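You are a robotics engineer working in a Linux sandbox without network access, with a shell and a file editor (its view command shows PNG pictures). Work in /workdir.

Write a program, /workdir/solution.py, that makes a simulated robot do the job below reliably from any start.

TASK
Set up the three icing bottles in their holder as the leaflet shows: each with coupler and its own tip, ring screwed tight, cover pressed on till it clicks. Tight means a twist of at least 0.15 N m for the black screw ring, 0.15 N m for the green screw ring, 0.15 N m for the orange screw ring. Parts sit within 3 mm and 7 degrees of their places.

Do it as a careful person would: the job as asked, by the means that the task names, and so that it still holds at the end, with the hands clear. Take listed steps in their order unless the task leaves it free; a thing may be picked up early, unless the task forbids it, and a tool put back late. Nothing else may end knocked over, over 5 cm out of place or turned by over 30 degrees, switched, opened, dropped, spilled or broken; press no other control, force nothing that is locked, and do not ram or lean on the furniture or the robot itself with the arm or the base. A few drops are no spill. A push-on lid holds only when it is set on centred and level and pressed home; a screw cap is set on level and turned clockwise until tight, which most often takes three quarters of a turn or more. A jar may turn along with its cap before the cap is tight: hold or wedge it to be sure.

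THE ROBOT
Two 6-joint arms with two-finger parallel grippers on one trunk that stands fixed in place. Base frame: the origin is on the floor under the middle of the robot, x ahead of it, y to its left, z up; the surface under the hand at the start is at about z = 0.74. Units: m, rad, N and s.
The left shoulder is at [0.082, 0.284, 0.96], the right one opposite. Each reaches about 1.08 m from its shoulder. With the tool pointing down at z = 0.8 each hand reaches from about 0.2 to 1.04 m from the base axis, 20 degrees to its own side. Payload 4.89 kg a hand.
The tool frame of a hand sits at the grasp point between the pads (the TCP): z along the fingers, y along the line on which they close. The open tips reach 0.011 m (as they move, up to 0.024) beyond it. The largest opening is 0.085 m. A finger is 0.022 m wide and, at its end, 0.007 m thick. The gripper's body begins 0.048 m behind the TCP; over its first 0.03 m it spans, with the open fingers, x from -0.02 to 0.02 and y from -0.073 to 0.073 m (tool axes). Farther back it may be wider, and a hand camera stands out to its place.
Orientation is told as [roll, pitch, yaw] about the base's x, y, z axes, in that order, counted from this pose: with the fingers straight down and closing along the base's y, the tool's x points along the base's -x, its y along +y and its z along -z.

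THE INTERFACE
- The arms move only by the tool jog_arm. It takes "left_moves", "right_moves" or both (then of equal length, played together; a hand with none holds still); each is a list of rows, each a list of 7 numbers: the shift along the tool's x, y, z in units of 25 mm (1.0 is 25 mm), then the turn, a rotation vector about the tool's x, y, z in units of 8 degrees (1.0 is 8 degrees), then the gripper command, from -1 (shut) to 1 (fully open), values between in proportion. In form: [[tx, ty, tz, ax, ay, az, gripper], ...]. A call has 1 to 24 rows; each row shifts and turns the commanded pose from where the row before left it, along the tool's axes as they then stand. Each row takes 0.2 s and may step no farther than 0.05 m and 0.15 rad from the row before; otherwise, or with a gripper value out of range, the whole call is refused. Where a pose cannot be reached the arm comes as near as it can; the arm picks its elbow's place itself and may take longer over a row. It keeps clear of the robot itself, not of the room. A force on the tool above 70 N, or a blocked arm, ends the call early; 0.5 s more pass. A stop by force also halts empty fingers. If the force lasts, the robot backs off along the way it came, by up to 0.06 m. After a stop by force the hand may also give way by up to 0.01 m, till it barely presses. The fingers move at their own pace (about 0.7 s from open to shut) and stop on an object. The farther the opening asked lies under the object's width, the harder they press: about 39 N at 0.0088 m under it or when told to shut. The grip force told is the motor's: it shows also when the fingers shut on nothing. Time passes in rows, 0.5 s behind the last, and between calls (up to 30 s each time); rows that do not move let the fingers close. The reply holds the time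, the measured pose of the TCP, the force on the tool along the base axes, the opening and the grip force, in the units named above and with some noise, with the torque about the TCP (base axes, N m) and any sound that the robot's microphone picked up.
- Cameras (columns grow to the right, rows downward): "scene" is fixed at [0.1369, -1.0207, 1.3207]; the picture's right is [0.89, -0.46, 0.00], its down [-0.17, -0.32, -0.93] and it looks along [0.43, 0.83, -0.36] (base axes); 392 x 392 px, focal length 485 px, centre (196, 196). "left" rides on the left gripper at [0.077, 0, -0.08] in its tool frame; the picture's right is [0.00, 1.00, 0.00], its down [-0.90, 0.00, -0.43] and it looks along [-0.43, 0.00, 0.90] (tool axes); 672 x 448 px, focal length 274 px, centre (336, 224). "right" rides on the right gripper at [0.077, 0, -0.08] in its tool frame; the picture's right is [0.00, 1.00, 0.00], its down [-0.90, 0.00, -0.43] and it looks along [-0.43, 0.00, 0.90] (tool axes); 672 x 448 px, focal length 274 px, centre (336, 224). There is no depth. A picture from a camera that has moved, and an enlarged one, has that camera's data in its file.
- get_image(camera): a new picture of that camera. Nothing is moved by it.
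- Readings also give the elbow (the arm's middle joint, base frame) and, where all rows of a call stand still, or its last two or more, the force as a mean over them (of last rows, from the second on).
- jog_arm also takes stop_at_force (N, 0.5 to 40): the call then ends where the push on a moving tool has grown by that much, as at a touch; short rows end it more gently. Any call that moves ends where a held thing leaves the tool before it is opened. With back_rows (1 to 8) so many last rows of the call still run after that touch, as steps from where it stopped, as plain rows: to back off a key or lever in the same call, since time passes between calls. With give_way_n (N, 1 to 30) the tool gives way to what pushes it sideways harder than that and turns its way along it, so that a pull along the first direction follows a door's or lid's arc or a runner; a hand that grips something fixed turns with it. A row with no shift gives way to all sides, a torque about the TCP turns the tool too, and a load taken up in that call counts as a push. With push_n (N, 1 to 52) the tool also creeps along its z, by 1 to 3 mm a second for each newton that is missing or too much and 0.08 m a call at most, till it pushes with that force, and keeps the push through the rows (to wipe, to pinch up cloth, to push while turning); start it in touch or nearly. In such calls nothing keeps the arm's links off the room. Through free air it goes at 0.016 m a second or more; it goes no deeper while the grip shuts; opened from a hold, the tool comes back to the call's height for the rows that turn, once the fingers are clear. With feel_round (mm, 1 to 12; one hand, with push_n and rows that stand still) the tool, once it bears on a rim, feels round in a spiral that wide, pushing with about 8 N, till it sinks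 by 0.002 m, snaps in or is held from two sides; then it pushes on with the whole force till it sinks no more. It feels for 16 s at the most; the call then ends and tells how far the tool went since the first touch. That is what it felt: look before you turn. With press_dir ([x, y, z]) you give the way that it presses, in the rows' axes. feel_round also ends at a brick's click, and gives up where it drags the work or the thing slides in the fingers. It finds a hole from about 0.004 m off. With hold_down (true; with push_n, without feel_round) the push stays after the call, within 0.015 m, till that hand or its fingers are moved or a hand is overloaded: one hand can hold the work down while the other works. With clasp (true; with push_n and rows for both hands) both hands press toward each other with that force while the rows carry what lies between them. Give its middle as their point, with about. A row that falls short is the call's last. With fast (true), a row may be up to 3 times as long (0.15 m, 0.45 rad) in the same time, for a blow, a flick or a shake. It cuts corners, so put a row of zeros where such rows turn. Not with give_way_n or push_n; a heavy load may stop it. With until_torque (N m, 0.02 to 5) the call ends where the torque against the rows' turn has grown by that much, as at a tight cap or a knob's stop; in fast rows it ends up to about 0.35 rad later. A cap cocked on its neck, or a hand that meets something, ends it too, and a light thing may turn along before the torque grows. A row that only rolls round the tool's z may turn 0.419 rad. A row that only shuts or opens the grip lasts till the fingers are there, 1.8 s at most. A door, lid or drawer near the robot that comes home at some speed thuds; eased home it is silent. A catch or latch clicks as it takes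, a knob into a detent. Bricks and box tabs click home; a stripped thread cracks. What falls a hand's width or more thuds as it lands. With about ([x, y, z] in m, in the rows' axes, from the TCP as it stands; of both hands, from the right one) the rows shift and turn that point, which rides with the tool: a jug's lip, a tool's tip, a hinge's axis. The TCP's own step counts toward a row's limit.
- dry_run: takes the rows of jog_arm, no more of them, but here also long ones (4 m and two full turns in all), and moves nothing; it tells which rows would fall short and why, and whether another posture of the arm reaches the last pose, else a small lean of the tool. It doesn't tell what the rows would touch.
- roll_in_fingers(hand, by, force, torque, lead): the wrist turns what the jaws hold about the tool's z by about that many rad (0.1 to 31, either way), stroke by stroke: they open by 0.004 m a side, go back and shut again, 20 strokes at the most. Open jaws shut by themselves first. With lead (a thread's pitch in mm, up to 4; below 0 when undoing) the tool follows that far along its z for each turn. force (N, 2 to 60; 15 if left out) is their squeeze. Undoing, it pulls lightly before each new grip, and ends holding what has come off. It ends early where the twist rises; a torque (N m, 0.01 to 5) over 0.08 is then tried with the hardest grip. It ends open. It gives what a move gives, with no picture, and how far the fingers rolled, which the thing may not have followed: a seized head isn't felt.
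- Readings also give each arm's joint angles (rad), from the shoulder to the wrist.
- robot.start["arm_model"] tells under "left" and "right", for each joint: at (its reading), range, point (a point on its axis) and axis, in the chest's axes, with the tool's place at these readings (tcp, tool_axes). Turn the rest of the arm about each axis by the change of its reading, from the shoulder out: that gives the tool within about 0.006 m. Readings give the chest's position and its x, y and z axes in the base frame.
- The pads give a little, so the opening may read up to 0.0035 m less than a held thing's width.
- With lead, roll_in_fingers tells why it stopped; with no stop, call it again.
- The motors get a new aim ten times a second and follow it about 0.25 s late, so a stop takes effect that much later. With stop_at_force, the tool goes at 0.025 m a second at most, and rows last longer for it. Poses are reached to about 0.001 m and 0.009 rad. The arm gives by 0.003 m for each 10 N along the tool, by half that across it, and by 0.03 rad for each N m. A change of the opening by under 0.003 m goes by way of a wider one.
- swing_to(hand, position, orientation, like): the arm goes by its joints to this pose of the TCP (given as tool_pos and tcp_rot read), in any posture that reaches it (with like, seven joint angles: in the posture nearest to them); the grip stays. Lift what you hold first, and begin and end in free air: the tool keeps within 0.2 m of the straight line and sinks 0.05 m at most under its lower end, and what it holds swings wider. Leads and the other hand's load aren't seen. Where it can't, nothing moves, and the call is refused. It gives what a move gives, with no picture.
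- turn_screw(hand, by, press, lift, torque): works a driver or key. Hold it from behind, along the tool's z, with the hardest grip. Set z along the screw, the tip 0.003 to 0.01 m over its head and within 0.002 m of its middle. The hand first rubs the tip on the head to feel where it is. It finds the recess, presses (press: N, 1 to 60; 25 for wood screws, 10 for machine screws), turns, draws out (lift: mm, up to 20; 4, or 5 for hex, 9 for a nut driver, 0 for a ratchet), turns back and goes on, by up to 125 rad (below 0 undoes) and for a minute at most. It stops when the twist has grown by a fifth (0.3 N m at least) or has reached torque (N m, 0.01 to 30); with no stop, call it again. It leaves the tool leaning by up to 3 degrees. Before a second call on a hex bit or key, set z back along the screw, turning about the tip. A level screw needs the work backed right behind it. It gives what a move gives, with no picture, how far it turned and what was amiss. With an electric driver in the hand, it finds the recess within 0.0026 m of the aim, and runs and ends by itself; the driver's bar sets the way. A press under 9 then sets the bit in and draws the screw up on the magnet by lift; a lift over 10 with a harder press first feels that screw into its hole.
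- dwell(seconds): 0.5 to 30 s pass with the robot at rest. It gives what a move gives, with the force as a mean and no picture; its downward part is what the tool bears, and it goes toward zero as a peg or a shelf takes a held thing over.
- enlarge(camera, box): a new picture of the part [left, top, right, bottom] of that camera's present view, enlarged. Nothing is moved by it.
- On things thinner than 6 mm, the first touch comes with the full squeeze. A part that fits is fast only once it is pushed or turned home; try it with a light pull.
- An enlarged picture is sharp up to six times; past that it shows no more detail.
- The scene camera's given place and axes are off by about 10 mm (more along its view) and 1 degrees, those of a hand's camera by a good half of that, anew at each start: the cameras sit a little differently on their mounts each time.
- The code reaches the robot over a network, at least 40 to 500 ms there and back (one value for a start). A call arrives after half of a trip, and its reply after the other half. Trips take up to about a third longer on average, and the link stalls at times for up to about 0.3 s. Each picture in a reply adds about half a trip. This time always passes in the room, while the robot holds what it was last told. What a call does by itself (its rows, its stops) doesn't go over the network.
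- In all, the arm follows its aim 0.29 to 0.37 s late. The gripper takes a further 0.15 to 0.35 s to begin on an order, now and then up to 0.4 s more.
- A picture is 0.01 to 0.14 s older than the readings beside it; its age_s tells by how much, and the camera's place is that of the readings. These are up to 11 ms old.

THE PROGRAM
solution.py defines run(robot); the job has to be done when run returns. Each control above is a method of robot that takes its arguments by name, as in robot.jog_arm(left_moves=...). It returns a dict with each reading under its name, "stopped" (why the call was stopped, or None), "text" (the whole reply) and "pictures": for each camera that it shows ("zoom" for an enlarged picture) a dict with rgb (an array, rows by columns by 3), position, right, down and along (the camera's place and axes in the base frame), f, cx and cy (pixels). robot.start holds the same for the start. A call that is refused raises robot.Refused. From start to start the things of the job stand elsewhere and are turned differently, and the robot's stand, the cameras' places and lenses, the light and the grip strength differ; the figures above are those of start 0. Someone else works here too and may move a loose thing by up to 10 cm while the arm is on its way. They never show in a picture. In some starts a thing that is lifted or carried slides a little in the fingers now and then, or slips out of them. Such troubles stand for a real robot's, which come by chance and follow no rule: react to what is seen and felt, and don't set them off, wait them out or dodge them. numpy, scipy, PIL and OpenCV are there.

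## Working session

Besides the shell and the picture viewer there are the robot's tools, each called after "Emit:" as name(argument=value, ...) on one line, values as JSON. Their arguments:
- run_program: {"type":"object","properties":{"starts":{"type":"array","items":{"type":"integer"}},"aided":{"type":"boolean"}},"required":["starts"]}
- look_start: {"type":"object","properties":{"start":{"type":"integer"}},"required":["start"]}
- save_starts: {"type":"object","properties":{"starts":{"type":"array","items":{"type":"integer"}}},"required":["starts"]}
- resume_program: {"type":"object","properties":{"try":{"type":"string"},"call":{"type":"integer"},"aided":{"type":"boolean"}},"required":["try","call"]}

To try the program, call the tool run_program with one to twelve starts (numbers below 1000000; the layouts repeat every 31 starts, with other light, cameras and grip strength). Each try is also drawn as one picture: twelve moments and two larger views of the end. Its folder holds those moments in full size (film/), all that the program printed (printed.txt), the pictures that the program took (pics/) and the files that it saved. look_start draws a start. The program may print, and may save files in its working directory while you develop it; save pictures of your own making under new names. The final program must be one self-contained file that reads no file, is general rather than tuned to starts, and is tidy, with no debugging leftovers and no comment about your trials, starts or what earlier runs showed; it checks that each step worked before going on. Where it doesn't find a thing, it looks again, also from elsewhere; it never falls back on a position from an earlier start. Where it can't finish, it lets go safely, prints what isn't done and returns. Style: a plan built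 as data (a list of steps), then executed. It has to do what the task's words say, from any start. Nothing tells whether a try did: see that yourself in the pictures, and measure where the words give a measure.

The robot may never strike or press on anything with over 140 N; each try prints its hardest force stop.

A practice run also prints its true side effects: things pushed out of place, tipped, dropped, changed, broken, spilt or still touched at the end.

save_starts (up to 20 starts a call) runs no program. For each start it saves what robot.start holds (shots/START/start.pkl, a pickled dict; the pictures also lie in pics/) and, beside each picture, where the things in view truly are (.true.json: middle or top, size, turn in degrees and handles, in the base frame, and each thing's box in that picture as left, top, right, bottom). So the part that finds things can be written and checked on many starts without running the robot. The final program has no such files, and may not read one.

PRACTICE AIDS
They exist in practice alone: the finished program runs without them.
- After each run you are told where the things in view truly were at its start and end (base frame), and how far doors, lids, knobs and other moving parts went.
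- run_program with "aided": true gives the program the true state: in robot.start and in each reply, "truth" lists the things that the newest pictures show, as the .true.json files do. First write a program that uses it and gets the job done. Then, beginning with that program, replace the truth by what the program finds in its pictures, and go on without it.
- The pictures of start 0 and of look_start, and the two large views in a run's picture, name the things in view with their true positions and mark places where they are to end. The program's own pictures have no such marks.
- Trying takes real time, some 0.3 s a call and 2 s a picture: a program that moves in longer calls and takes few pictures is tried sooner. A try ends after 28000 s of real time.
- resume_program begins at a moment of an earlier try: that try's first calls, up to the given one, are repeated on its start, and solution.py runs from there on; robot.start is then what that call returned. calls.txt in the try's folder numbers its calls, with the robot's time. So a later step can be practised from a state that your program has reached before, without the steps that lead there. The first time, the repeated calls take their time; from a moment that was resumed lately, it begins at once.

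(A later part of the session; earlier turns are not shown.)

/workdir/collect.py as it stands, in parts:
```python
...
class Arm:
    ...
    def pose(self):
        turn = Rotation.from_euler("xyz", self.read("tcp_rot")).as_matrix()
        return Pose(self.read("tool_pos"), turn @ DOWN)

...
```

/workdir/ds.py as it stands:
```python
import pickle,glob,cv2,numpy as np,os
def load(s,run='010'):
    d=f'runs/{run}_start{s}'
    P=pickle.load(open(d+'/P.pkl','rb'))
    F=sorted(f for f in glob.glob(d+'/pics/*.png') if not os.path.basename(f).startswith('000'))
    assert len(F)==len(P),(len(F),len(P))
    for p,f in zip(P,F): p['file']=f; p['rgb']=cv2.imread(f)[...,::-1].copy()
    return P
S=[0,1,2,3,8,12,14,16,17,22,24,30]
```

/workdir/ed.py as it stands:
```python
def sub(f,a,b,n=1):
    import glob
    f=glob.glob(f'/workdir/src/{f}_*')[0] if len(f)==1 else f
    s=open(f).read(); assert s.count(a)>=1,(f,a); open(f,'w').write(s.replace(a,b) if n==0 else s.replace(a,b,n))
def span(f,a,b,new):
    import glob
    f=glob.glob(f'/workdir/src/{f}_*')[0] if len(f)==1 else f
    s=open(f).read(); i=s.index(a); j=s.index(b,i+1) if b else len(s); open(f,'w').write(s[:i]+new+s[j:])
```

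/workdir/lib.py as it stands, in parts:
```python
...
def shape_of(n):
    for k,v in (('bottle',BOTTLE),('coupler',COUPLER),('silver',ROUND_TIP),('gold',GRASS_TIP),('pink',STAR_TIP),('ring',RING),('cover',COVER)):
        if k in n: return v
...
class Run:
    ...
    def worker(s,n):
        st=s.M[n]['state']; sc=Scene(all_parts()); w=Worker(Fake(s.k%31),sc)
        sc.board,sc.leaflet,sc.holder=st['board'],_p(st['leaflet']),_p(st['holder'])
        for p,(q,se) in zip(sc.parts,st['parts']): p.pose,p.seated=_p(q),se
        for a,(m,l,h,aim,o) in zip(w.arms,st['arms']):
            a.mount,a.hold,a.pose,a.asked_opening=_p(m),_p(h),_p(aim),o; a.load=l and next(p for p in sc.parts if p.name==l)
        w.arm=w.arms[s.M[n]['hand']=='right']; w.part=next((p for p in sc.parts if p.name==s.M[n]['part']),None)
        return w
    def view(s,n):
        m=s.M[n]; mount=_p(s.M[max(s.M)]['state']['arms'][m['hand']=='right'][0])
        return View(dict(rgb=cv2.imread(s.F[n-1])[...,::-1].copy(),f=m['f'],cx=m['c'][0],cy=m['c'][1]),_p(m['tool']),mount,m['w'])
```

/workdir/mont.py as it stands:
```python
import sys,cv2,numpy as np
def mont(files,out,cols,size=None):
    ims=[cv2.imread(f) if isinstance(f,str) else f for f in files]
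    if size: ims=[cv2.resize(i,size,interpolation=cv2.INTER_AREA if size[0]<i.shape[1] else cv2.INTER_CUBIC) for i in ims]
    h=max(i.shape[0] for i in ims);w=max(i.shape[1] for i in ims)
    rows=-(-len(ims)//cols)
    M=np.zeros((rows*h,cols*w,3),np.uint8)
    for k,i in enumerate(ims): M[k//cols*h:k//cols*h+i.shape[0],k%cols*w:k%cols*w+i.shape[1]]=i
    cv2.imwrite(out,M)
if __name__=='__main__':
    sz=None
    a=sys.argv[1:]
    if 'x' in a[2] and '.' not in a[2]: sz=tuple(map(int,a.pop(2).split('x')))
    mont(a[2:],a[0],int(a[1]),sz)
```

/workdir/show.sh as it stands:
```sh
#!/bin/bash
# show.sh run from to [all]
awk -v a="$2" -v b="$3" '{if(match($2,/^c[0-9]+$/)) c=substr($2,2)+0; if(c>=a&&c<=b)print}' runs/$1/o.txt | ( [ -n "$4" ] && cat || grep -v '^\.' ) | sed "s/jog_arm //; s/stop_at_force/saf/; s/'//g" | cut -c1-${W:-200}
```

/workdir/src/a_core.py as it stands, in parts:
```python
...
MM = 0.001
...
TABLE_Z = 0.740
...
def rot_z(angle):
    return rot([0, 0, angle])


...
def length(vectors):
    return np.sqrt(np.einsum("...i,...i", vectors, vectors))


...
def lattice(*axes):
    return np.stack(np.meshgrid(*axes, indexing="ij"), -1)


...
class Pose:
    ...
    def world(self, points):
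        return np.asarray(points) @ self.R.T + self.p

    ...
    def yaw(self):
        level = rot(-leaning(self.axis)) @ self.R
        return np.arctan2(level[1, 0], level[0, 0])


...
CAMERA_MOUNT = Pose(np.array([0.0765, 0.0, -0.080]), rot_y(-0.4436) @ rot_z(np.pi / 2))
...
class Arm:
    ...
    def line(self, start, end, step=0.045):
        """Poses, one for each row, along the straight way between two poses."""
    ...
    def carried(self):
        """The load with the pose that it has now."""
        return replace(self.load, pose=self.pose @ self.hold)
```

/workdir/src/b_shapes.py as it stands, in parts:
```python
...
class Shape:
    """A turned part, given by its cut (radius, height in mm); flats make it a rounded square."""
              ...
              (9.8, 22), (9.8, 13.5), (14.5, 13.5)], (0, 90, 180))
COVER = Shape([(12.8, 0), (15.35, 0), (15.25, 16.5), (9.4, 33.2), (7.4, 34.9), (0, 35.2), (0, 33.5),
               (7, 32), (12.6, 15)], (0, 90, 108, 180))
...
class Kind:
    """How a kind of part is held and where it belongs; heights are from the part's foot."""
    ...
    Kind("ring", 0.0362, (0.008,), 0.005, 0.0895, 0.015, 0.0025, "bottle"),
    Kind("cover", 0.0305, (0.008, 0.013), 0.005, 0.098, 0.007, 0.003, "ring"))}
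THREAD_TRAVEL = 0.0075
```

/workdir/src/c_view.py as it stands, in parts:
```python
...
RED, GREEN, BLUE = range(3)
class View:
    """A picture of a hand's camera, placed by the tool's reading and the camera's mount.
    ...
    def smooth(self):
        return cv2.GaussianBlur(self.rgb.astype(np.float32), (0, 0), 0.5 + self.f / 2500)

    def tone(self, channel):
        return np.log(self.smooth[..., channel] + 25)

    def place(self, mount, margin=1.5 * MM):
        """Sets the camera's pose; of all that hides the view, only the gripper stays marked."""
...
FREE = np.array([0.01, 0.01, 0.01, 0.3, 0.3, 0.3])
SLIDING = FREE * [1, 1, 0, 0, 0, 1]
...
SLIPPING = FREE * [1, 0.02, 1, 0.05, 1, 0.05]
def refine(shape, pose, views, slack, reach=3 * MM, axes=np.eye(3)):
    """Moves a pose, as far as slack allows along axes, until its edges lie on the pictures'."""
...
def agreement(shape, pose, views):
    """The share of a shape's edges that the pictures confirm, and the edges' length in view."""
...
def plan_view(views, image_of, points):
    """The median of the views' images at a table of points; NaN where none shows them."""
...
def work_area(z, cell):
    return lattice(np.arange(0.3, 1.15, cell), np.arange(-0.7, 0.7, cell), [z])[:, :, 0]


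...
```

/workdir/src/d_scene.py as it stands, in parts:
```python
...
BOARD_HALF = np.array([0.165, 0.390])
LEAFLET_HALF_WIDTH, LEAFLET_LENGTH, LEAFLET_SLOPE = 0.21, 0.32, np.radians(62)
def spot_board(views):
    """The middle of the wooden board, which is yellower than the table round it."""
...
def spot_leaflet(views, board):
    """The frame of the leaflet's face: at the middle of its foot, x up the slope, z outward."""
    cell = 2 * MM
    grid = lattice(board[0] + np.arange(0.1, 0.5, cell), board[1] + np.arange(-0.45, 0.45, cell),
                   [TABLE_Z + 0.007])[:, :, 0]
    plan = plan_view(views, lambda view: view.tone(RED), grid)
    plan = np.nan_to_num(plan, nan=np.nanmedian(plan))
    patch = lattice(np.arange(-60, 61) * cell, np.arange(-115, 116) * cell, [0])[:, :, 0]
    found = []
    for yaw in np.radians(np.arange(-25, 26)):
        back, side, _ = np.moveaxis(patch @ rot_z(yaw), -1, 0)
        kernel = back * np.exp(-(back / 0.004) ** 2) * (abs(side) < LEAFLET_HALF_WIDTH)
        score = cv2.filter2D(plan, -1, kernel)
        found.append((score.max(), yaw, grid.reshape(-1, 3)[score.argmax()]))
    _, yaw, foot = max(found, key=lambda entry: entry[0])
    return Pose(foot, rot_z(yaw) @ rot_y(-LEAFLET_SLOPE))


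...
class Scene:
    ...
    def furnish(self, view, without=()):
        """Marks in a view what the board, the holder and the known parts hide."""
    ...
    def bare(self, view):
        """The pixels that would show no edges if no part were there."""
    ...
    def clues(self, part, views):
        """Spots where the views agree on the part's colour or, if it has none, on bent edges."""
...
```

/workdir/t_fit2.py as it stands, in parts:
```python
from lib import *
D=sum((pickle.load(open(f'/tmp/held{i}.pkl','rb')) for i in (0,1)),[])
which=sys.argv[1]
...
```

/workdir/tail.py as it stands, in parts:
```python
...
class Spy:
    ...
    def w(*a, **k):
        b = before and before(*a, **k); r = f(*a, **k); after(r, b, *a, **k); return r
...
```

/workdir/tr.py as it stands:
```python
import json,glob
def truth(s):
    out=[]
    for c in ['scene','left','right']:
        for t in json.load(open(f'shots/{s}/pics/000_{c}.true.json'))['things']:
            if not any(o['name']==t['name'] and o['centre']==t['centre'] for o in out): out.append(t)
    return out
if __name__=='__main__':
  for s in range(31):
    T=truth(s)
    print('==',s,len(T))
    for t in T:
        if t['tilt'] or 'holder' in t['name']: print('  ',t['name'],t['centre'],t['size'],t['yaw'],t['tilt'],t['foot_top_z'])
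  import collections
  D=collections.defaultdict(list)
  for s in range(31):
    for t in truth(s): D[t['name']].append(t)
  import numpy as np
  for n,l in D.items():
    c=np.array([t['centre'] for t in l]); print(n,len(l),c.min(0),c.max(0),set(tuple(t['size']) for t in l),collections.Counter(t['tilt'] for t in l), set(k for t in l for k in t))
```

```bash
cd /workdir && W=175 ./show.sh 019_start9 70 90; W=150 ./show.sh 019_start9 325 471 | grep -v "^[-#]" | head -24; echo;  W=150 ./show.sh 019_start28 585 625;  echo; a=$(grep "fit the orange cover real" runs/019_start13/o.txt | sed 's/# c\([0-9]*\).*/\1/'); W=150 ./show.sh 019_start13 $a 900 | grep -v holder
```

```text
t c78 p36 138s cal 18 [76.3 -4.3 -74.4] [735.8 -75.0 783.8] -178.26 [0.92 0.68]
t c78 p36 138s find 36 78cpu [(green ring, [503.6 -278.1 747.2] t22.5), (black cover, [910.2 -321.6 775.2] t180.0), (coupler for t, None), (silver round , None)]
# c78 p36 138s fit the black bottle real 400 cpu 86
t c82 p38 176s track black bottle True 2 0.81 0.83 [840.8 190.8 752.0] t0.0 d[-0.1 -0.3 -0.0]   TRUE black icing  [0.2 0.2 0.0] t0
t c86 p40 181s track black bottle True 2 0.81 0.82 [840.8 191.0 752.0] t0.0 d[0.1 0.2 0.0]   TRUE black icing  [0.2 0.0 0.0] t0
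g c86 p40 181s grasp black bottle left direct=False lean0 hold0 open60 [840.8 191.0 818.1]
t c90 p41 197s still True 0.75  TRUE black icing  [0.2 0.0 0.0] t0
t c336 p116 659s track coupler for t True 2 0.84 0.85 [651.5 -78.0 844.0] t0.0 d[0.4 -0.6 -0.0]   TRUE tip coupler [0.5 -0.0 -0.5] t0
t c338 p117 663s track silver round  True 1 0.13 0.41 max0.62 [1014.6 -81.6 750.5] t58.7 d[6.9 -30.5 -4.2]   TRUE pink star ti [-150.1 95.8 -2.3] t0
t c342 p119 669s track silver round  True 2 0.33 0.34 max0.50 [1006.4 -72.4 764.0] t138.1 d[-8.3 9.2 13.5]   TRUE pink star ti [-156.5 105.6 5.6] t0
g c342 p119 669s grasp silver round  left direct=False lean47 hold175 open37 [996.0 -66.6 774.6]
t c344 p120 676s still False 0.01  TRUE pink star ti [-156.5 105.6 5.6] t0
fit the silver round tip: the silver round tip has moved
t c348 p122 682s track silver round  False 2 0.01 0.01 max0.32 [1006.4 -72.4 764.0] t138.1 d[0.0 0.0 0.0]   TRUE pink star ti [-156.5 105.6 5.6] t0
t c356 p126 695s find 4 16cpu [(silver round , [971.6 165.1 747.4] t41.2)]
t c360 p128 718s track silver round  True 2 0.30 0.32 max0.47 [987.8 157.6 751.7] t85.4 d[16.2 -7.5 4.3]   TRUE pink star ti [-125.0 -146.3 4.0] t0
t c364 p130 725s track silver round  True 2 0.43 0.41 max0.48 [976.7 165.4 750.0] t59.4 d[-11.0 7.8 -1.7]   TRUE pink star ti [-131.4 -137.9 -1.6] t0
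g c364 p130 725s grasp silver round  left direct=False lean25 hold80 open37 [979.2 160.2 774.0]
t c367 p131 735s still False 0.12  TRUE pink star ti [-131.4 -137.9 -1.6] t0
fit the silver round tip: the silver round tip has moved
t c372 p133 746s track silver round  True 2 0.38 0.43 max0.47 [989.2 157.6 751.4] t93.2 d[12.4 -7.8 1.4]   TRUE pink star ti [-124.3 -145.9 6.5] t0
t c376 p135 752s track silver round  True 2 0.46 0.42 max0.45 [988.8 157.3 751.4] t93.2 d[-0.4 -0.3 -0.0]   TRUE pink star ti [-124.0 -145.6 6.5] t0
g c376 p135 752s grasp silver round  left direct=False lean43 hold50 open37 [983.1 176.7 766.7]
t c378 p136 759s still False   TRUE pink star ti [-124.0 -145.6 6.5] t0
fit the silver round tip: the silver round tip has moved
t c382 p138 767s track silver round  True 2 0.35 0.37 max0.47 [998.4 157.2 751.3] t93.1 d[9.7 -0.2 -0.1]   TRUE pink star ti [-134.1 -145.6 6.6] t0
t c386 p140 773s track silver round  True 2 0.47 0.44 max0.48 [989.3 165.2 745.9] t55.4 d[-9.1 8.0 -5.4]   TRUE pink star ti [-143.3 -137.4 1.4] t0
g c386 p140 773s grasp silver round  left direct=False lean16 hold-65 open37 [990.3 170.5 770.9]
t c388 p141 778s still False 0.41  TRUE pink star ti [-143.3 -137.4 1.4] t0
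fit the silver round tip: the silver round tip has moved
t c392 p143 784s track silver round  True 2 0.38 0.44 max0.45 [989.3 165.5 745.8] t57.2 d[-0.0 0.3 -0.2]   TRUE pink star ti [-143.6 -137.7 2.0] t0

t c588 p172 1334s track orange ring True 2 0.77 0.77 [654.2 114.8 842.0] t0.0 d[-0.9 0.4 -0.0] seat[-0.9 0.4 -7.5]  TRUE orange screw [-0.2 0.2 -0.0] 
# c588 p172 1334s fit the black cover real 1470 cpu 115
t c592 p174 1341s track black cover True 2 0.49 0.65 max0.66 [765.3 -216.4 752.0] t0.0 d[-0.9 1.2 0.7]   TRUE black tip co [-0.3 0.4 -0.6] t0
t c596 p176 1348s track black cover True 2 0.58 0.62 max0.63 [782.8 -215.7 775.4] t114.5 d[17.5 0.6 23.4]   TRUE black tip co [-1.8 -0.3 0.9] t0
g c596 p176 1348s grasp black cover right direct=False lean50 hold65 open47 [756.8 -215.7 782.2]
t c598 p177 1355s still False 0.15  TRUE black tip co [-1.8 -0.3 0.9] t0
fit the black cover: the black cover has moved
t c602 p179 1362s track black cover True 2 0.63 0.60 max0.00 [783.0 -215.7 775.4] t114.5 d[0.2 0.0 0.0]   TRUE black tip co [-2.0 -0.3 0.9] t0
t c606 p181 1368s track black cover True 2 0.51 0.57 max0.63 [783.2 -216.5 774.5] t114.7 d[0.1 -0.8 -0.9]   TRUE black tip co [-2.2 0.5 1.9] t0
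g c606 p181 1368s grasp black cover right direct=False lean50 hold65 open47 [757.1 -216.5 781.1]
t c608 p182 1374s still False   TRUE black tip co [-2.2 0.5 1.9] t0
fit the black cover: the black cover has moved
t c612 p184 1381s track black cover True 2 0.55 0.53 max0.65 [765.4 -216.4 752.0] t0.0 d[-17.7 0.1 -22.5]   TRUE black tip co [-0.4 0.4 -0.6] t0
t c616 p186 1389s track black cover True 2 0.58 0.64 max0.63 [765.3 -216.0 752.0] t0.0 d[-0.2 0.4 0.0]   TRUE black tip co [-0.3 -0.0 -0.6] t0
g c616 p186 1389s grasp black cover right direct=True lean0 hold0 open47 [765.3 -216.0 778.7]
t c618 p187 1395s still True 0.58  TRUE black tip co [-0.3 -0.0 -0.6] t0
t c624 p188 1407s holder True [0.94 0.2] [-0.24 0.28 0.0] 0.04
t c625 p189 1407s track black ring True 1 0.82 [649.6 -53.2 842.0] t0.0 d[0.3 -0.0 0.0] seat[-0.7 0.5 -7.5]  TRUE black screw  [0.4 0.2 -0.0] t0

t c754 p204 1715s track green cover True 2 0.65 0.67 max0.66 [709.8 68.0 858.0] t0.0 d[0.2 0.5 0.0]   TRUE green tip co [0.2 0.0 -0.6] t0
# c754 p204 1715s fit the orange cover real 1626 cpu 86
t c758 p206 1724s track orange cover True 2 0.64 0.66 max0.67 [731.5 -310.5 752.0] t0.0 d[0.2 0.3 -0.0]   TRUE orange tip c [-0.5 -0.5 -0.6] t0
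t c762 p208 1731s track orange cover True 2 0.64 0.70 max0.69 [731.3 -310.5 752.0] t0.0 d[-0.2 -0.1 -0.0]   TRUE orange tip c [-0.3 -0.5 -0.6] t0
g c762 p208 1731s grasp orange cover right direct=True lean0 hold-0 open47 [731.3 -310.5 778.7]
t c764 p209 1738s still True 0.63  TRUE orange tip c [-0.3 -0.5 -0.6] t0
t c771 p211 1753s track orange ring True 1 0.74 [671.0 -7.2 842.0] t0.0 d[0.3 0.2 0.0] seat[-0.7 -0.2 -7.5]  TRUE orange screw [-0.0 0.2 -0.0] t0
t c772 p212 1753s held orange cover 0.83 0.87 max0.94 d[-0.13 -0.12 0.0] ax[-0.1 -0.0 -57.3]  TRUE orange tip c [-0.4 0.5 -0.5] t1
! c776 p212 1763s r {push_n: 4} [670.8 -6.8 884.4] F[-1.6 -1.2 5.2] M[-0.03 0.02 -0.03] w30.3  snap 
t c782 p214 1772s track orange cover True 2 0.62 0.63 max0.73 [667.7 -6.9 858.3] t6.1 d[-3.3 0.3 0.3]   TRUE orange tip c [1.4 -0.1 -0.7] t0
reseat orange cover
t c793 p217 1796s track orange cover True 2 0.64 0.68 max0.71 [667.9 -6.6 857.7] t6.5 d[-3.1 1.0 -0.3]   TRUE orange tip c [1.1 -0.2 -0.2] t0
reseat orange cover
t c804 p220 1818s track orange cover True 2 0.62 0.65 max0.71 [667.9 -6.7 858.2] t6.3 d[-3.1 0.7 0.2]   TRUE orange tip c [1.2 -0.3 -0.7] t0
reseat orange cover
t c815 p223 1841s track orange cover True 2 0.64 0.68 max0.73 [668.1 -6.4 857.8] t6.5 d[-2.7 0.7 -0.2]   TRUE orange tip c [0.9 -0.4 -0.3] t0
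reseat orange cover
t c826 p226 1862s track orange cover True 2 0.59 0.64 max0.72 [667.7 -6.5 858.2] t6.2 d[-3.3 0.9 0.2]   TRUE orange tip c [1.4 -0.4 -0.7] t0
reseat orange cover
fit the orange cover: the orange cover is not in its place yet
t c837 p229 1885s track orange cover True 2 0.63 0.68 max0.71 [668.2 -6.5 857.3] t6.5 d[-2.6 0.6 -0.7]   TRUE orange tip c [0.8 -0.4 0.3] t0
reseat orange cover
t c848 p232 1907s track orange cover True 2 0.63 0.66 max0.72 [667.9 -6.4 857.9] t6.6 d[-3.5 1.0 -0.1]   TRUE orange tip c [1.0 -0.3 -0.4] t0
reseat orange cover
t c859 p235 1929s track orange cover True 2 0.62 0.65 max0.70 [668.0 -6.7 857.6] t6.4 d[-2.9 0.6 -0.4]   TRUE orange tip c [1.0 -0.3 -0.1] t0
reseat orange cover
t c870 p238 1953s track orange cover True 2 0.64 0.67 max0.72 [668.1 -6.7 858.1] t6.1 d[-3.3 0.7 0.1]   TRUE orange tip c [1.0 -0.3 -0.6] t0
reseat orange cover
t c881 p241 1976s track orange cover True 2 0.63 0.65 max0.70 [671.0 -6.5 858.0] t0.0 d[0.1 0.8 -0.0]   TRUE orange tip c [-0.0 -0.5 -0.6] t0
# c881 p241 1976s take the hands away real 1832 cpu 100
All three bottles are set up.
# c882 p241 1983s end real 1835
```

```bash
cd /workdir && W=175 ./show.sh 019_start26 520 535; cat > t_v.py <<'EOF'
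from lib import *
R=Run('019_start9'); n=min(n for n in R.M if R.M[n]['part']); w=R.worker(n); sc=w.scene
print(sc.board,sc.leaflet.p,np.degrees(np.arctan2(sc.leaflet.R[1,0],sc.leaflet.R[0,0])))
V=[R.view(k) for k in range(1,n)]
g=work_area(.755,1.2*MM)
im=np.nan_to_num(np.stack([plan_view(V,lambda v:v.smooth[...,c].copy(),g) for c in (2,1,0)],-1)).astype(np.uint8)
px=lambda p:(int((p[1]+.7)/1.2e-3),int((p[0]-.3)/1.2e-3))
for p in sc.parts:
    if p.pose: cv2.circle(im,px(p.centre),22,(255,255,0),1)
cv2.line(im,px(sc.leaflet.world([0,-.21,0])),px(sc.leaflet.world([0,.21,0])),(0,0,255),1)
cv2.rectangle(im,px(sc.board-np.r_[BOARD_HALF,0]),px(sc.board+np.r_[BOARD_HALF,0]),(0,0,255),1)
p=sc.parts[-1]
for v in V: sc.furnish(v,without=[p]).explained|=~sc.bare(v)
print(p.centre,sc.clues(p,V))
cv2.imwrite('v/a.png',im[::-1,::-1])
EOF
python t_v.py
```

```text
t c524 p162 1152s track orange ring True 2 0.81 0.81 [629.6 -175.9 842.0] t0.0 d[-0.6 -0.3 -0.0] seat[-0.6 -0.3 -7.5]  TRUE orange screw [0.4 -0.1 -0.0] t0
# c524 p162 1152s fit the black cover real 1302 cpu 86
t c528 p164 1159s track black cover True 2 0.70 0.74 [892.4 -363.2 759.6] t108.0 d[0.2 -1.4 -0.0]   TRUE black tip co [0.5 -0.1 -0.1] t108
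t c532 p166 1164s track black cover True 2 0.73 0.74 [892.6 -363.1 759.6] t108.0 d[0.2 0.1 -0.0]   TRUE black tip co [0.3 -0.2 -0.1] t108
g c532 p166 1164s grasp black cover None
[0.68 0.01 0.75] [ 1.13 -0.39  0.75] 0.0Traceback (most recent call last):
  File "/workdir/t_v.py", line 14, in <module>
    print(p.centre,sc.clues(p,V))
          ^^^^^^^^
  File "/workdir/src/d_scene.py", line 55, in centre
    return self.pose.world(self.shape.middle)
           ^^^^^^^^^^^^^^^
AttributeError: 'NoneType' object has no attribute 'world'
```

View /workdir/v/a.png

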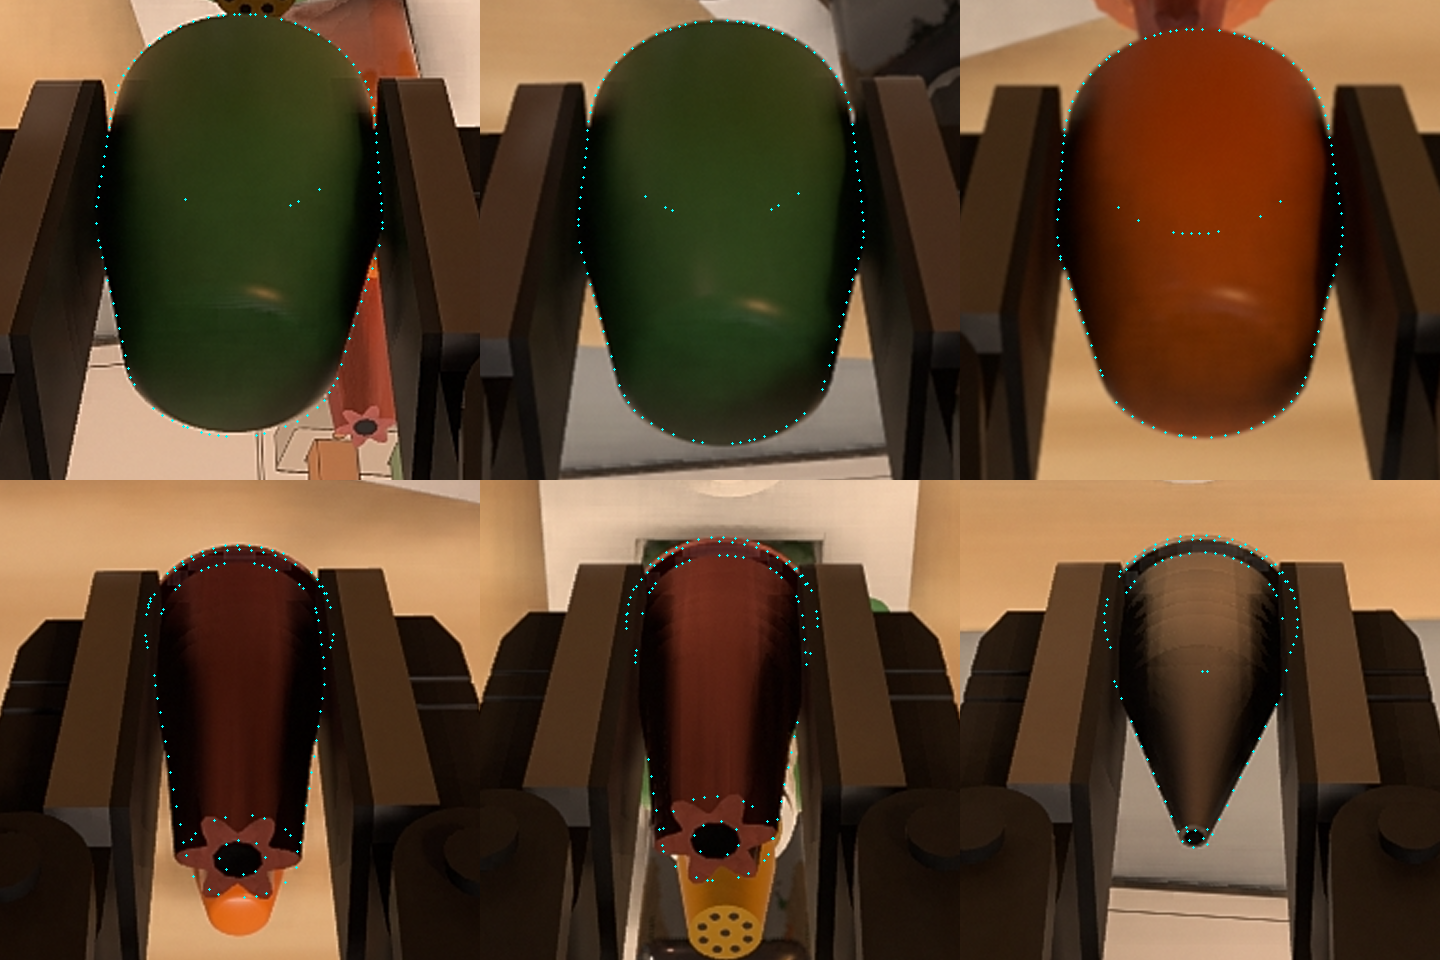

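```bash
cd /workdir && sed -i 's/print(p.centre,sc.clues(p,V))/print(sc.clues(p,V))/' t_v.py && python t_v.py
```

```text
[0.68 0.01 0.75] [ 1.13 -0.39  0.75] 0.0
[[ 1.14 -0.16  0.75]
 [ 1.15 -0.09  0.75]
 [ 1.15 -0.01  0.75]
 [ 0.94 -0.03  0.75]
 [ 0.95  0.07  0.75]
 [ 1.01 -0.    0.75]]
```

View /workdir/v/a.png

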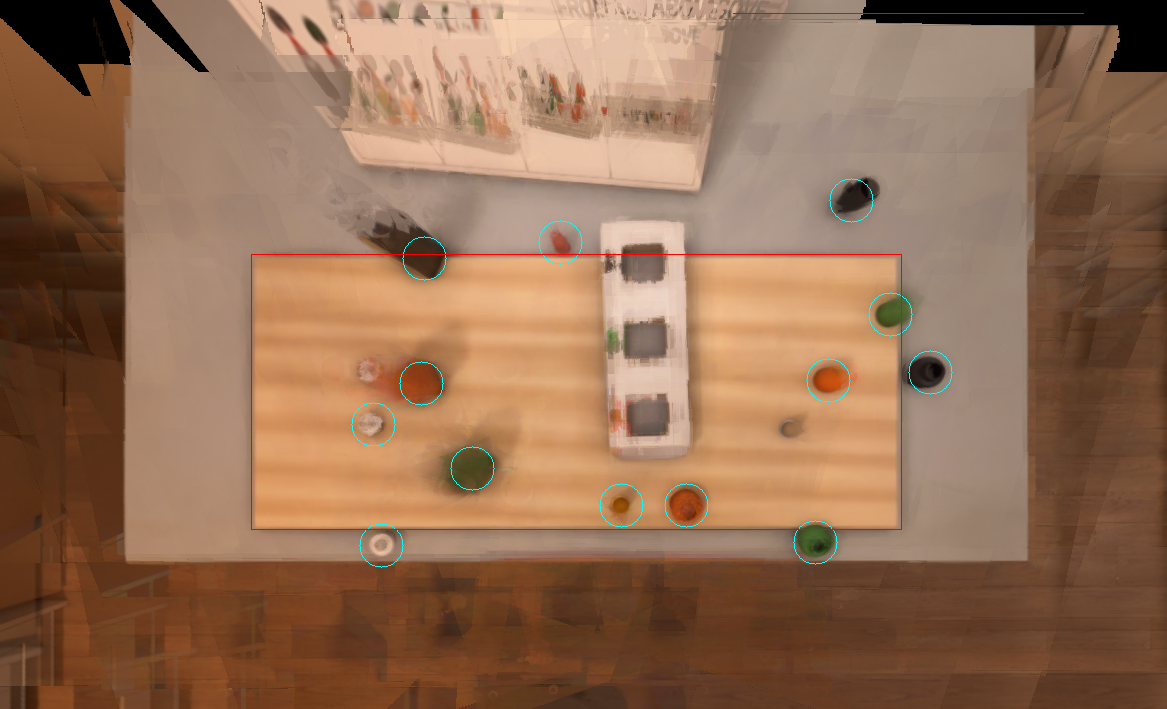

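```bash
cd /workdir && cat > e_.py <<'EOF'
from ed import *
sub('d','''    plan = plan_view(views, lambda view: view.tone(RED), grid)
    plan = np.nan_to_num(plan, nan=np.nanmedian(plan))
''','''    plan = plan_view(views, lambda view: view.tone(RED), grid)
    brightening = np.clip(np.nan_to_num(np.gradient(plan, axis=0)), 0, 0.1)
''')
sub('d','''        kernel = back * np.exp(-(back / 0.004) ** 2) * (abs(side) < LEAFLET_HALF_WIDTH)
        score = cv2.filter2D(plan, -1, kernel)
''','''        edge, bare = np.exp(-(back / 0.003) ** 2), np.exp(-((back + 0.022) / 0.008) ** 2)
        score = cv2.filter2D(brightening, -1, (edge - bare / 2) * (abs(side) < LEAFLET_HALF_WIDTH))
''')
EOF
python e_.py; cat > t_leaf.py <<'EOF'
from lib import *
seen=set()
for d in sorted(glob.glob('runs/01[13459]_*'))[::-1]:
    try: R=Run(d[5:]); n=min(n for n in R.M if R.M[n]['part'])
    except Exception: continue
    if R.k in seen: continue
    seen.add(R.k); sc=R.worker(n).scene
    V=[R.view(k) for k in range(1,n)]; l=spot_leaflet(V,sc.board)
    for v in V[:6]: v.place(CAMERA_MOUNT,.008)
    b0=spot_board(V[:6]); l0=spot_leaflet(V[:6],b0); yaw=lambda l:round(np.degrees(np.arctan2(l.R[1,0],l.R[0,0])))
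    print(R.k,((l.p-sc.board)*1e3)[:2].round(),yaw(l),'old',((sc.leaflet.p-l.p)*1e3)[:2].round(),'glance',((l0.p-l.p)*1e3)[:2].round(),yaw(l0),((b0-sc.board)*1e3)[:2].round())
EOF
cat > t_fit3.py <<'EOF'
from lib import *
D=sum((pickle.load(open(f'/tmp/held{i}.pkl','rb')) for i in (0,1)),[])
View.smooth=cached_property(View.smooth.fget.__wrapped__); View.smooth.__set_name__(View,'smooth')
H=[];C=[]
for r in [r for r in D if 'cover' in r['name'] and abs(r['true'][2]-.3)<1][::3]:
    R=Run(r['run']); w=R.worker(r['pic']); v=R.view(r['pic']); H.append((w.arm.carried().pose,[v],w.arm.pose.R,FREE*[1,.02,0,0,0,0],SLIPPING))
c=0
for d in sorted(glob.glob('runs/01[45]_*')):
    R=Run(d[5:]); done=-9
    for n,m in R.M.items():
        if m['part'] and 'cover' in m['part'] and m['w']>.08 and n+1 in R.M and R.M[n+1]['part']==m['part'] and n>done+1:
            done=n; c+=1
            if c%4: continue
            w=R.worker(n); p=w.part; V=[R.view(n),R.view(n+1)]
            C.append((p.pose,V,np.eye(3),SLIDING,FREE))
data=H+C; print(len(H),len(C))
make=lambda x:Shape([(12.8,0),(x[0],0),(x[1],x[2]),(x[3],x[4]),(x[5],x[6]),(0,x[7]),(0,33.5),(7,32),(12.6,15)],(0,))
def rep(x):
    sh=make(x); P=[refine(sh,p,v,s,1.5*MM,ax) for p,v,ax,s,_ in data]; Q=[refine(sh,p,d[1],d[4],3*MM,d[2]) for p,d in zip(P,data)]
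    a=[agreement(sh,p,d[1])[0] for p,d in zip(P,data)]; k=len(H)
    e=[(q.world(sh.middle)-p.world(sh.middle))[2]*1e3 for p,q in zip(P,Q)]; t=[np.degrees(length(p.axis-q.axis)) for p,q in zip(P,Q)]
    print(x,'hand',np.mean(a[:k]).round(3),np.percentile(e[:k],[0,50,100]),'close',np.mean(a[k:]).round(3),np.percentile(e[k:],[0,50,100]),np.percentile(t[k:],[50,100]),flush=True)
    return P
x=np.array([15.2,14.5,16.4,9.2,33.2,7.2,34.9,36])
for st in (.2,.2,.1,.1,.1):
    P=rep(x)
    def f(x): sh=make(x); return np.mean([agreement(sh,p,d[1])[0] for p,d in zip(P,data)])
    b=f(x)
    for i in range(len(x)):
        for s in (st,-st):
            for _ in range(4):
                y=x.copy(); y[i]+=s*(3 if i==2 else 1); c=f(y)
                if c>b+3e-4: x,b=y,c
                else: break
rep(x)
EOF
(python t_leaf.py > /tmp/a.txt & python t_fit3.py > /tmp/b.txt; wait) 2>&1 | tail; cat /tmp/a.txt /tmp/b.txt
```

```text
9 [262.  52.] -5 old [ 192. -450.] glance [ 6. 10.] -5 [  2. -10.]
33 [268.  28.] -16 old [0. 0.] glance [-112.  -42.] -13 [-2. -6.]
28 [218. -14.] -1 old [ 0. -2.] glance [ 4. 12.] 0 [-6.  0.]
27 [216. -66.] 0 old [0. 0.] glance [-2. 28.] 0 [-2.  4.]
26 [236. -40.] -7 old [0. 0.] glance [-6. -2.] -7 [-4.  6.]
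23 [ 246. -104.] 0 old [0. 2.] glance [ 2. -2.] 0 [0. 0.]
21 [212.   2.] 1 old [0. 0.] glance [-2.  4.] 2 [-4.  0.]
20 [250.  48.] 7 old [0. 0.] glance [0. 4.] 8 [-2. -2.]
19 [246.  74.] -9 old [0. 0.] glance [0. 0.] -9 [ 2. -2.]
13 [238.  -6.] -5 old [0. 0.] glance [-2. -4.] -5 [-2. -2.]
7 [234.  66.] -3 old [0. 0.] glance [ -6. -34.] -2 [-2. -6.]
6 [250.  86.] 13 old [0. 2.] glance [0. 8.] 13 [-2.  2.]
5 [230.  -6.] 1 old [0. 0.] glance [6. 6.] 0 [  6. -10.]
43 [ 236. -116.] 2 old [0. 2.] glance [0. 2.] 3 [-2. -8.]
4 [216. -44.] -6 old [ 0. -2.] glance [-2.  8.] -8 [-2.  4.]
18 [264.  62.] -3 old [0. 0.] glance [-8. 18.] -4 [-8.  4.]
15 [248. 140.] -12 old [0. 0.] glance [ -40. -182.] -13 [-2. -4.]
11 [270.  34.] -11 old [0. 0.] glance [ 4. -4.] -14 [-4. -6.]
61 [248. -42.] -1 old [2. 8.] glance [-14. 182.] -1 [2. 8.]
56 [222. -60.] -2 old [0. 0.] glance [ 0. 60.] -1 [2. 2.]
53 [246. -76.] 10 old [0. 2.] glance [  6. -10.] 12 [-2. -2.]
48 [232.  76.] 0 old [0. 0.] glance [  0. -28.] 1 [-2. -6.]
47 [268.  -6.] -4 old [0. 0.] glance [ 2. -8.] -5 [ 0. 10.]
40 [264.  70.] -5 old [ 0. -2.] glance [ -2. -14.] -3 [-4. -4.]
39 [244. -12.] 1 old [0. 0.] glance [  0. -48.] 3 [-6. -2.]
31 [256.   0.] -8 old [0. 0.] glance [-2. -4.] -7 [ 0. -8.]
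3 [258. -56.] -6 old [ 0. -2.] glance [0. 8.] -6 [-2.  0.]
24 [216. -22.] 8 old [0. 2.] glance [-6. 20.] 8 [-2.  0.]
14 [244. -22.] 11 old [0. 0.] glance [-8. 12.] 10 [-4.  4.]
1 [260. -68.] 4 old [0. 0.] glance [ 0. -8.] 5 [-2. -6.]
29 [228.  18.] -2 old [0. 0.] glance [ 0. -6.] 0 [-2. -4.]
10 [242.  60.] -3 old [0. 0.] glance [0. 0.] -6 [4. 6.]
0 [256.   2.] -8 old [0. 0.] glance [-12. -10.] -9 [-8.  2.]
20 44
[15.2 14.5 16.4  9.2 33.2  7.2 34.9 36. ] hand 0.841 [0.04 1.32 2.49] close 0.828 [-1.19  0.41  1.17] [0.35 0.82]
[15.2 14.5 16.4  9.4 33.   7.4 34.9 36. ] hand 0.862 [0.03 0.87 1.71] close 0.838 [-1.25  0.28  1.06] [0.47 1.08]
[15.2 14.5 16.4  9.4 33.2  7.4 34.9 36. ] hand 0.871 [-0.54  0.36  1.28] close 0.839 [-1.24  0.14  0.89] [0.63 1.22]
[15.1 14.5 16.1  9.4 33.2  7.5 34.9 36.1] hand 0.87 [-0.35  0.46  1.22] close 0.866 [-1.09  0.14  0.87] [0.39 0.91]
[15.1 14.7 15.5  9.4 33.2  7.5 34.9 36.1] hand 0.873 [-0.7   0.5   1.16] close 0.88 [-1.11  0.13  0.84] [0.37 0.85]
[15.1 14.7 15.2  9.4 33.2  7.5 34.9 36. ] hand 0.875 [-0.23  0.57  1.59] close 0.883 [-1.08  0.15  0.88] [0.38 1.03]
```

```bash
cd /workdir && cat > e_.py <<'EOF'
from ed import *
span('b','COVER = Shape','ROUND_TIP','''COVER = Shape([(12.8, 0), (15.1, 0), (14.7, 15.2), (9.4, 33.2), (7.5, 34.9), (0, 36), (0, 33.5),
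               (7, 32), (12.6, 15)], (0, 92, 107.5, 180))
''')
sub('b','Kind("cover", 0.0305','Kind("cover", 0.0300')
EOF
python e_.py; cat > t_leaf.py <<'EOF'
from lib import *
cell=2*MM
if not os.path.exists('/tmp/leaf.pkl'):
  out=[]
  for d in sorted(glob.glob('runs/01[13459]_*'))[::-1]:
    try: R=Run(d[5:]); n=min(n for n in R.M if R.M[n]['part'])
    except Exception: continue
    sc=R.worker(n).scene; board=sc.board
    grid = lattice(board[0] + np.arange(0.1, 0.5, cell), board[1] + np.arange(-0.45, 0.45, cell),[TABLE_Z + 0.007])[:, :, 0]
    V=[R.view(k) for k in range(1,n)]; f=lambda V:[plan_view(V, lambda view: view.tone(c), grid) for c in (RED,BLUE)]
    a=f(V)
    for v in V[:6]: v.place(CAMERA_MOUNT,.008)
    out.append((R.k,grid,board,board+[.262,.052,0] if R.k==9 else sc.leaflet.p,a,f(V[:6])))
  pickle.dump(out,open('/tmp/leaf.pkl','wb'))
D=pickle.load(open('/tmp/leaf.pkl','rb'))
patch = lattice(np.arange(-60, 61) * cell, np.arange(-115, 116) * cell, [0])[:, :, 0]
def spot(plan,grid,board,w,clip):
    g=np.clip(np.nan_to_num(np.gradient(plan, axis=0)),-clip,clip)*(grid[...,0]>board[0]+.175); found=[]
    for yaw in np.radians(np.arange(-24, 26,2)):
        back, side, _ = np.moveaxis(patch @ rot_z(yaw), -1, 0)
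        score = cv2.filter2D(g, -1, np.exp(-(back / w) ** 2) * (abs(side) < LEAFLET_HALF_WIDTH),borderType=cv2.BORDER_CONSTANT)
        found.append((score.max(), yaw, grid.reshape(-1, 3)[score.argmax()]))
    return max(found, key=lambda entry: entry[0])[2]
for c in (0,1):
  for w in (.004,.007):
    for clip in (.05,1):
        print(c,w,clip,*[np.percentile([abs(spot(d[k][c],d[1],d[2],w,clip)-d[3])[:2]*1e3 for d in D],[50,90,100],axis=0).T.round().ravel() for k in (4,5)])
im=[np.nan_to_num(np.exp(d[5][0])-25).astype(np.uint8)[::-1,::-1] for d in D if d[0] in(33,15,61,9,56)][:6]
cv2.imwrite('v/a.png',np.vstack([np.hstack(im[:2]),np.hstack(im[2:4]),np.hstack(im[4:6])]))
EOF
python t_leaf.py
```

```text
0 0.004 0.05 [ 0.  2.  6.  4. 10. 14.] [  3.  11.  94.   8.  46. 300.]
0 0.004 1 [ 0.  0.  2.  0.  4. 18.] [  2.   7.  66.   8.  64. 172.]
0 0.007 0.05 [ 4.  4.  8.  4.  8. 70.] [  4.   8.  14.   6.  11. 174.]
0 0.007 1 [ 2.  2.  4.  4.  8. 10.] [  2.   8.  66.   6.  32. 172.]
1 0.004 0.05 [ 1.  2.  6.  4. 10. 26.] [  2.   9.  68.   6.  27. 174.]
1 0.004 1 [  0.   2.   6.   4.  12. 178.] [  4.  73. 100.   7.  98. 150.]
1 0.007 0.05 [  8.  85.  90.   6.  63. 196.] [  4.  10.  66.   6.  14. 176.]
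1 0.007 1 [ 2.  2.  6.  2.  6. 10.] [  4.  79. 100.   6.  51. 164.]Traceback (most recent call last):
  File "/workdir/t_leaf.py", line 29, in <module>
    cv2.imwrite('v/a.png',np.vstack([np.hstack(im[:2]),np.hstack(im[2:4]),np.hstack(im[4:6])]))
                          ~~~~~~~~~^^^^^^^^^^^^^^^^^^^^^^^^^^^^^^^^^^^^^^^^^^^^^^^^^^^^^^^^^^^
    return _nx.concatenate(arrs, 0, dtype=dtype, casting=casting)
           ~~~~~~~~~~~~~~~^^^^^^^^^^^^^^^^^^^^^^^^^^^^^^^^^^^^^^^
ValueError: all the input array dimensions except for the concatenation axis must match exactly, but along dimension 1, the array at index 0 has size 900 and the array at index 2 has size 450
```

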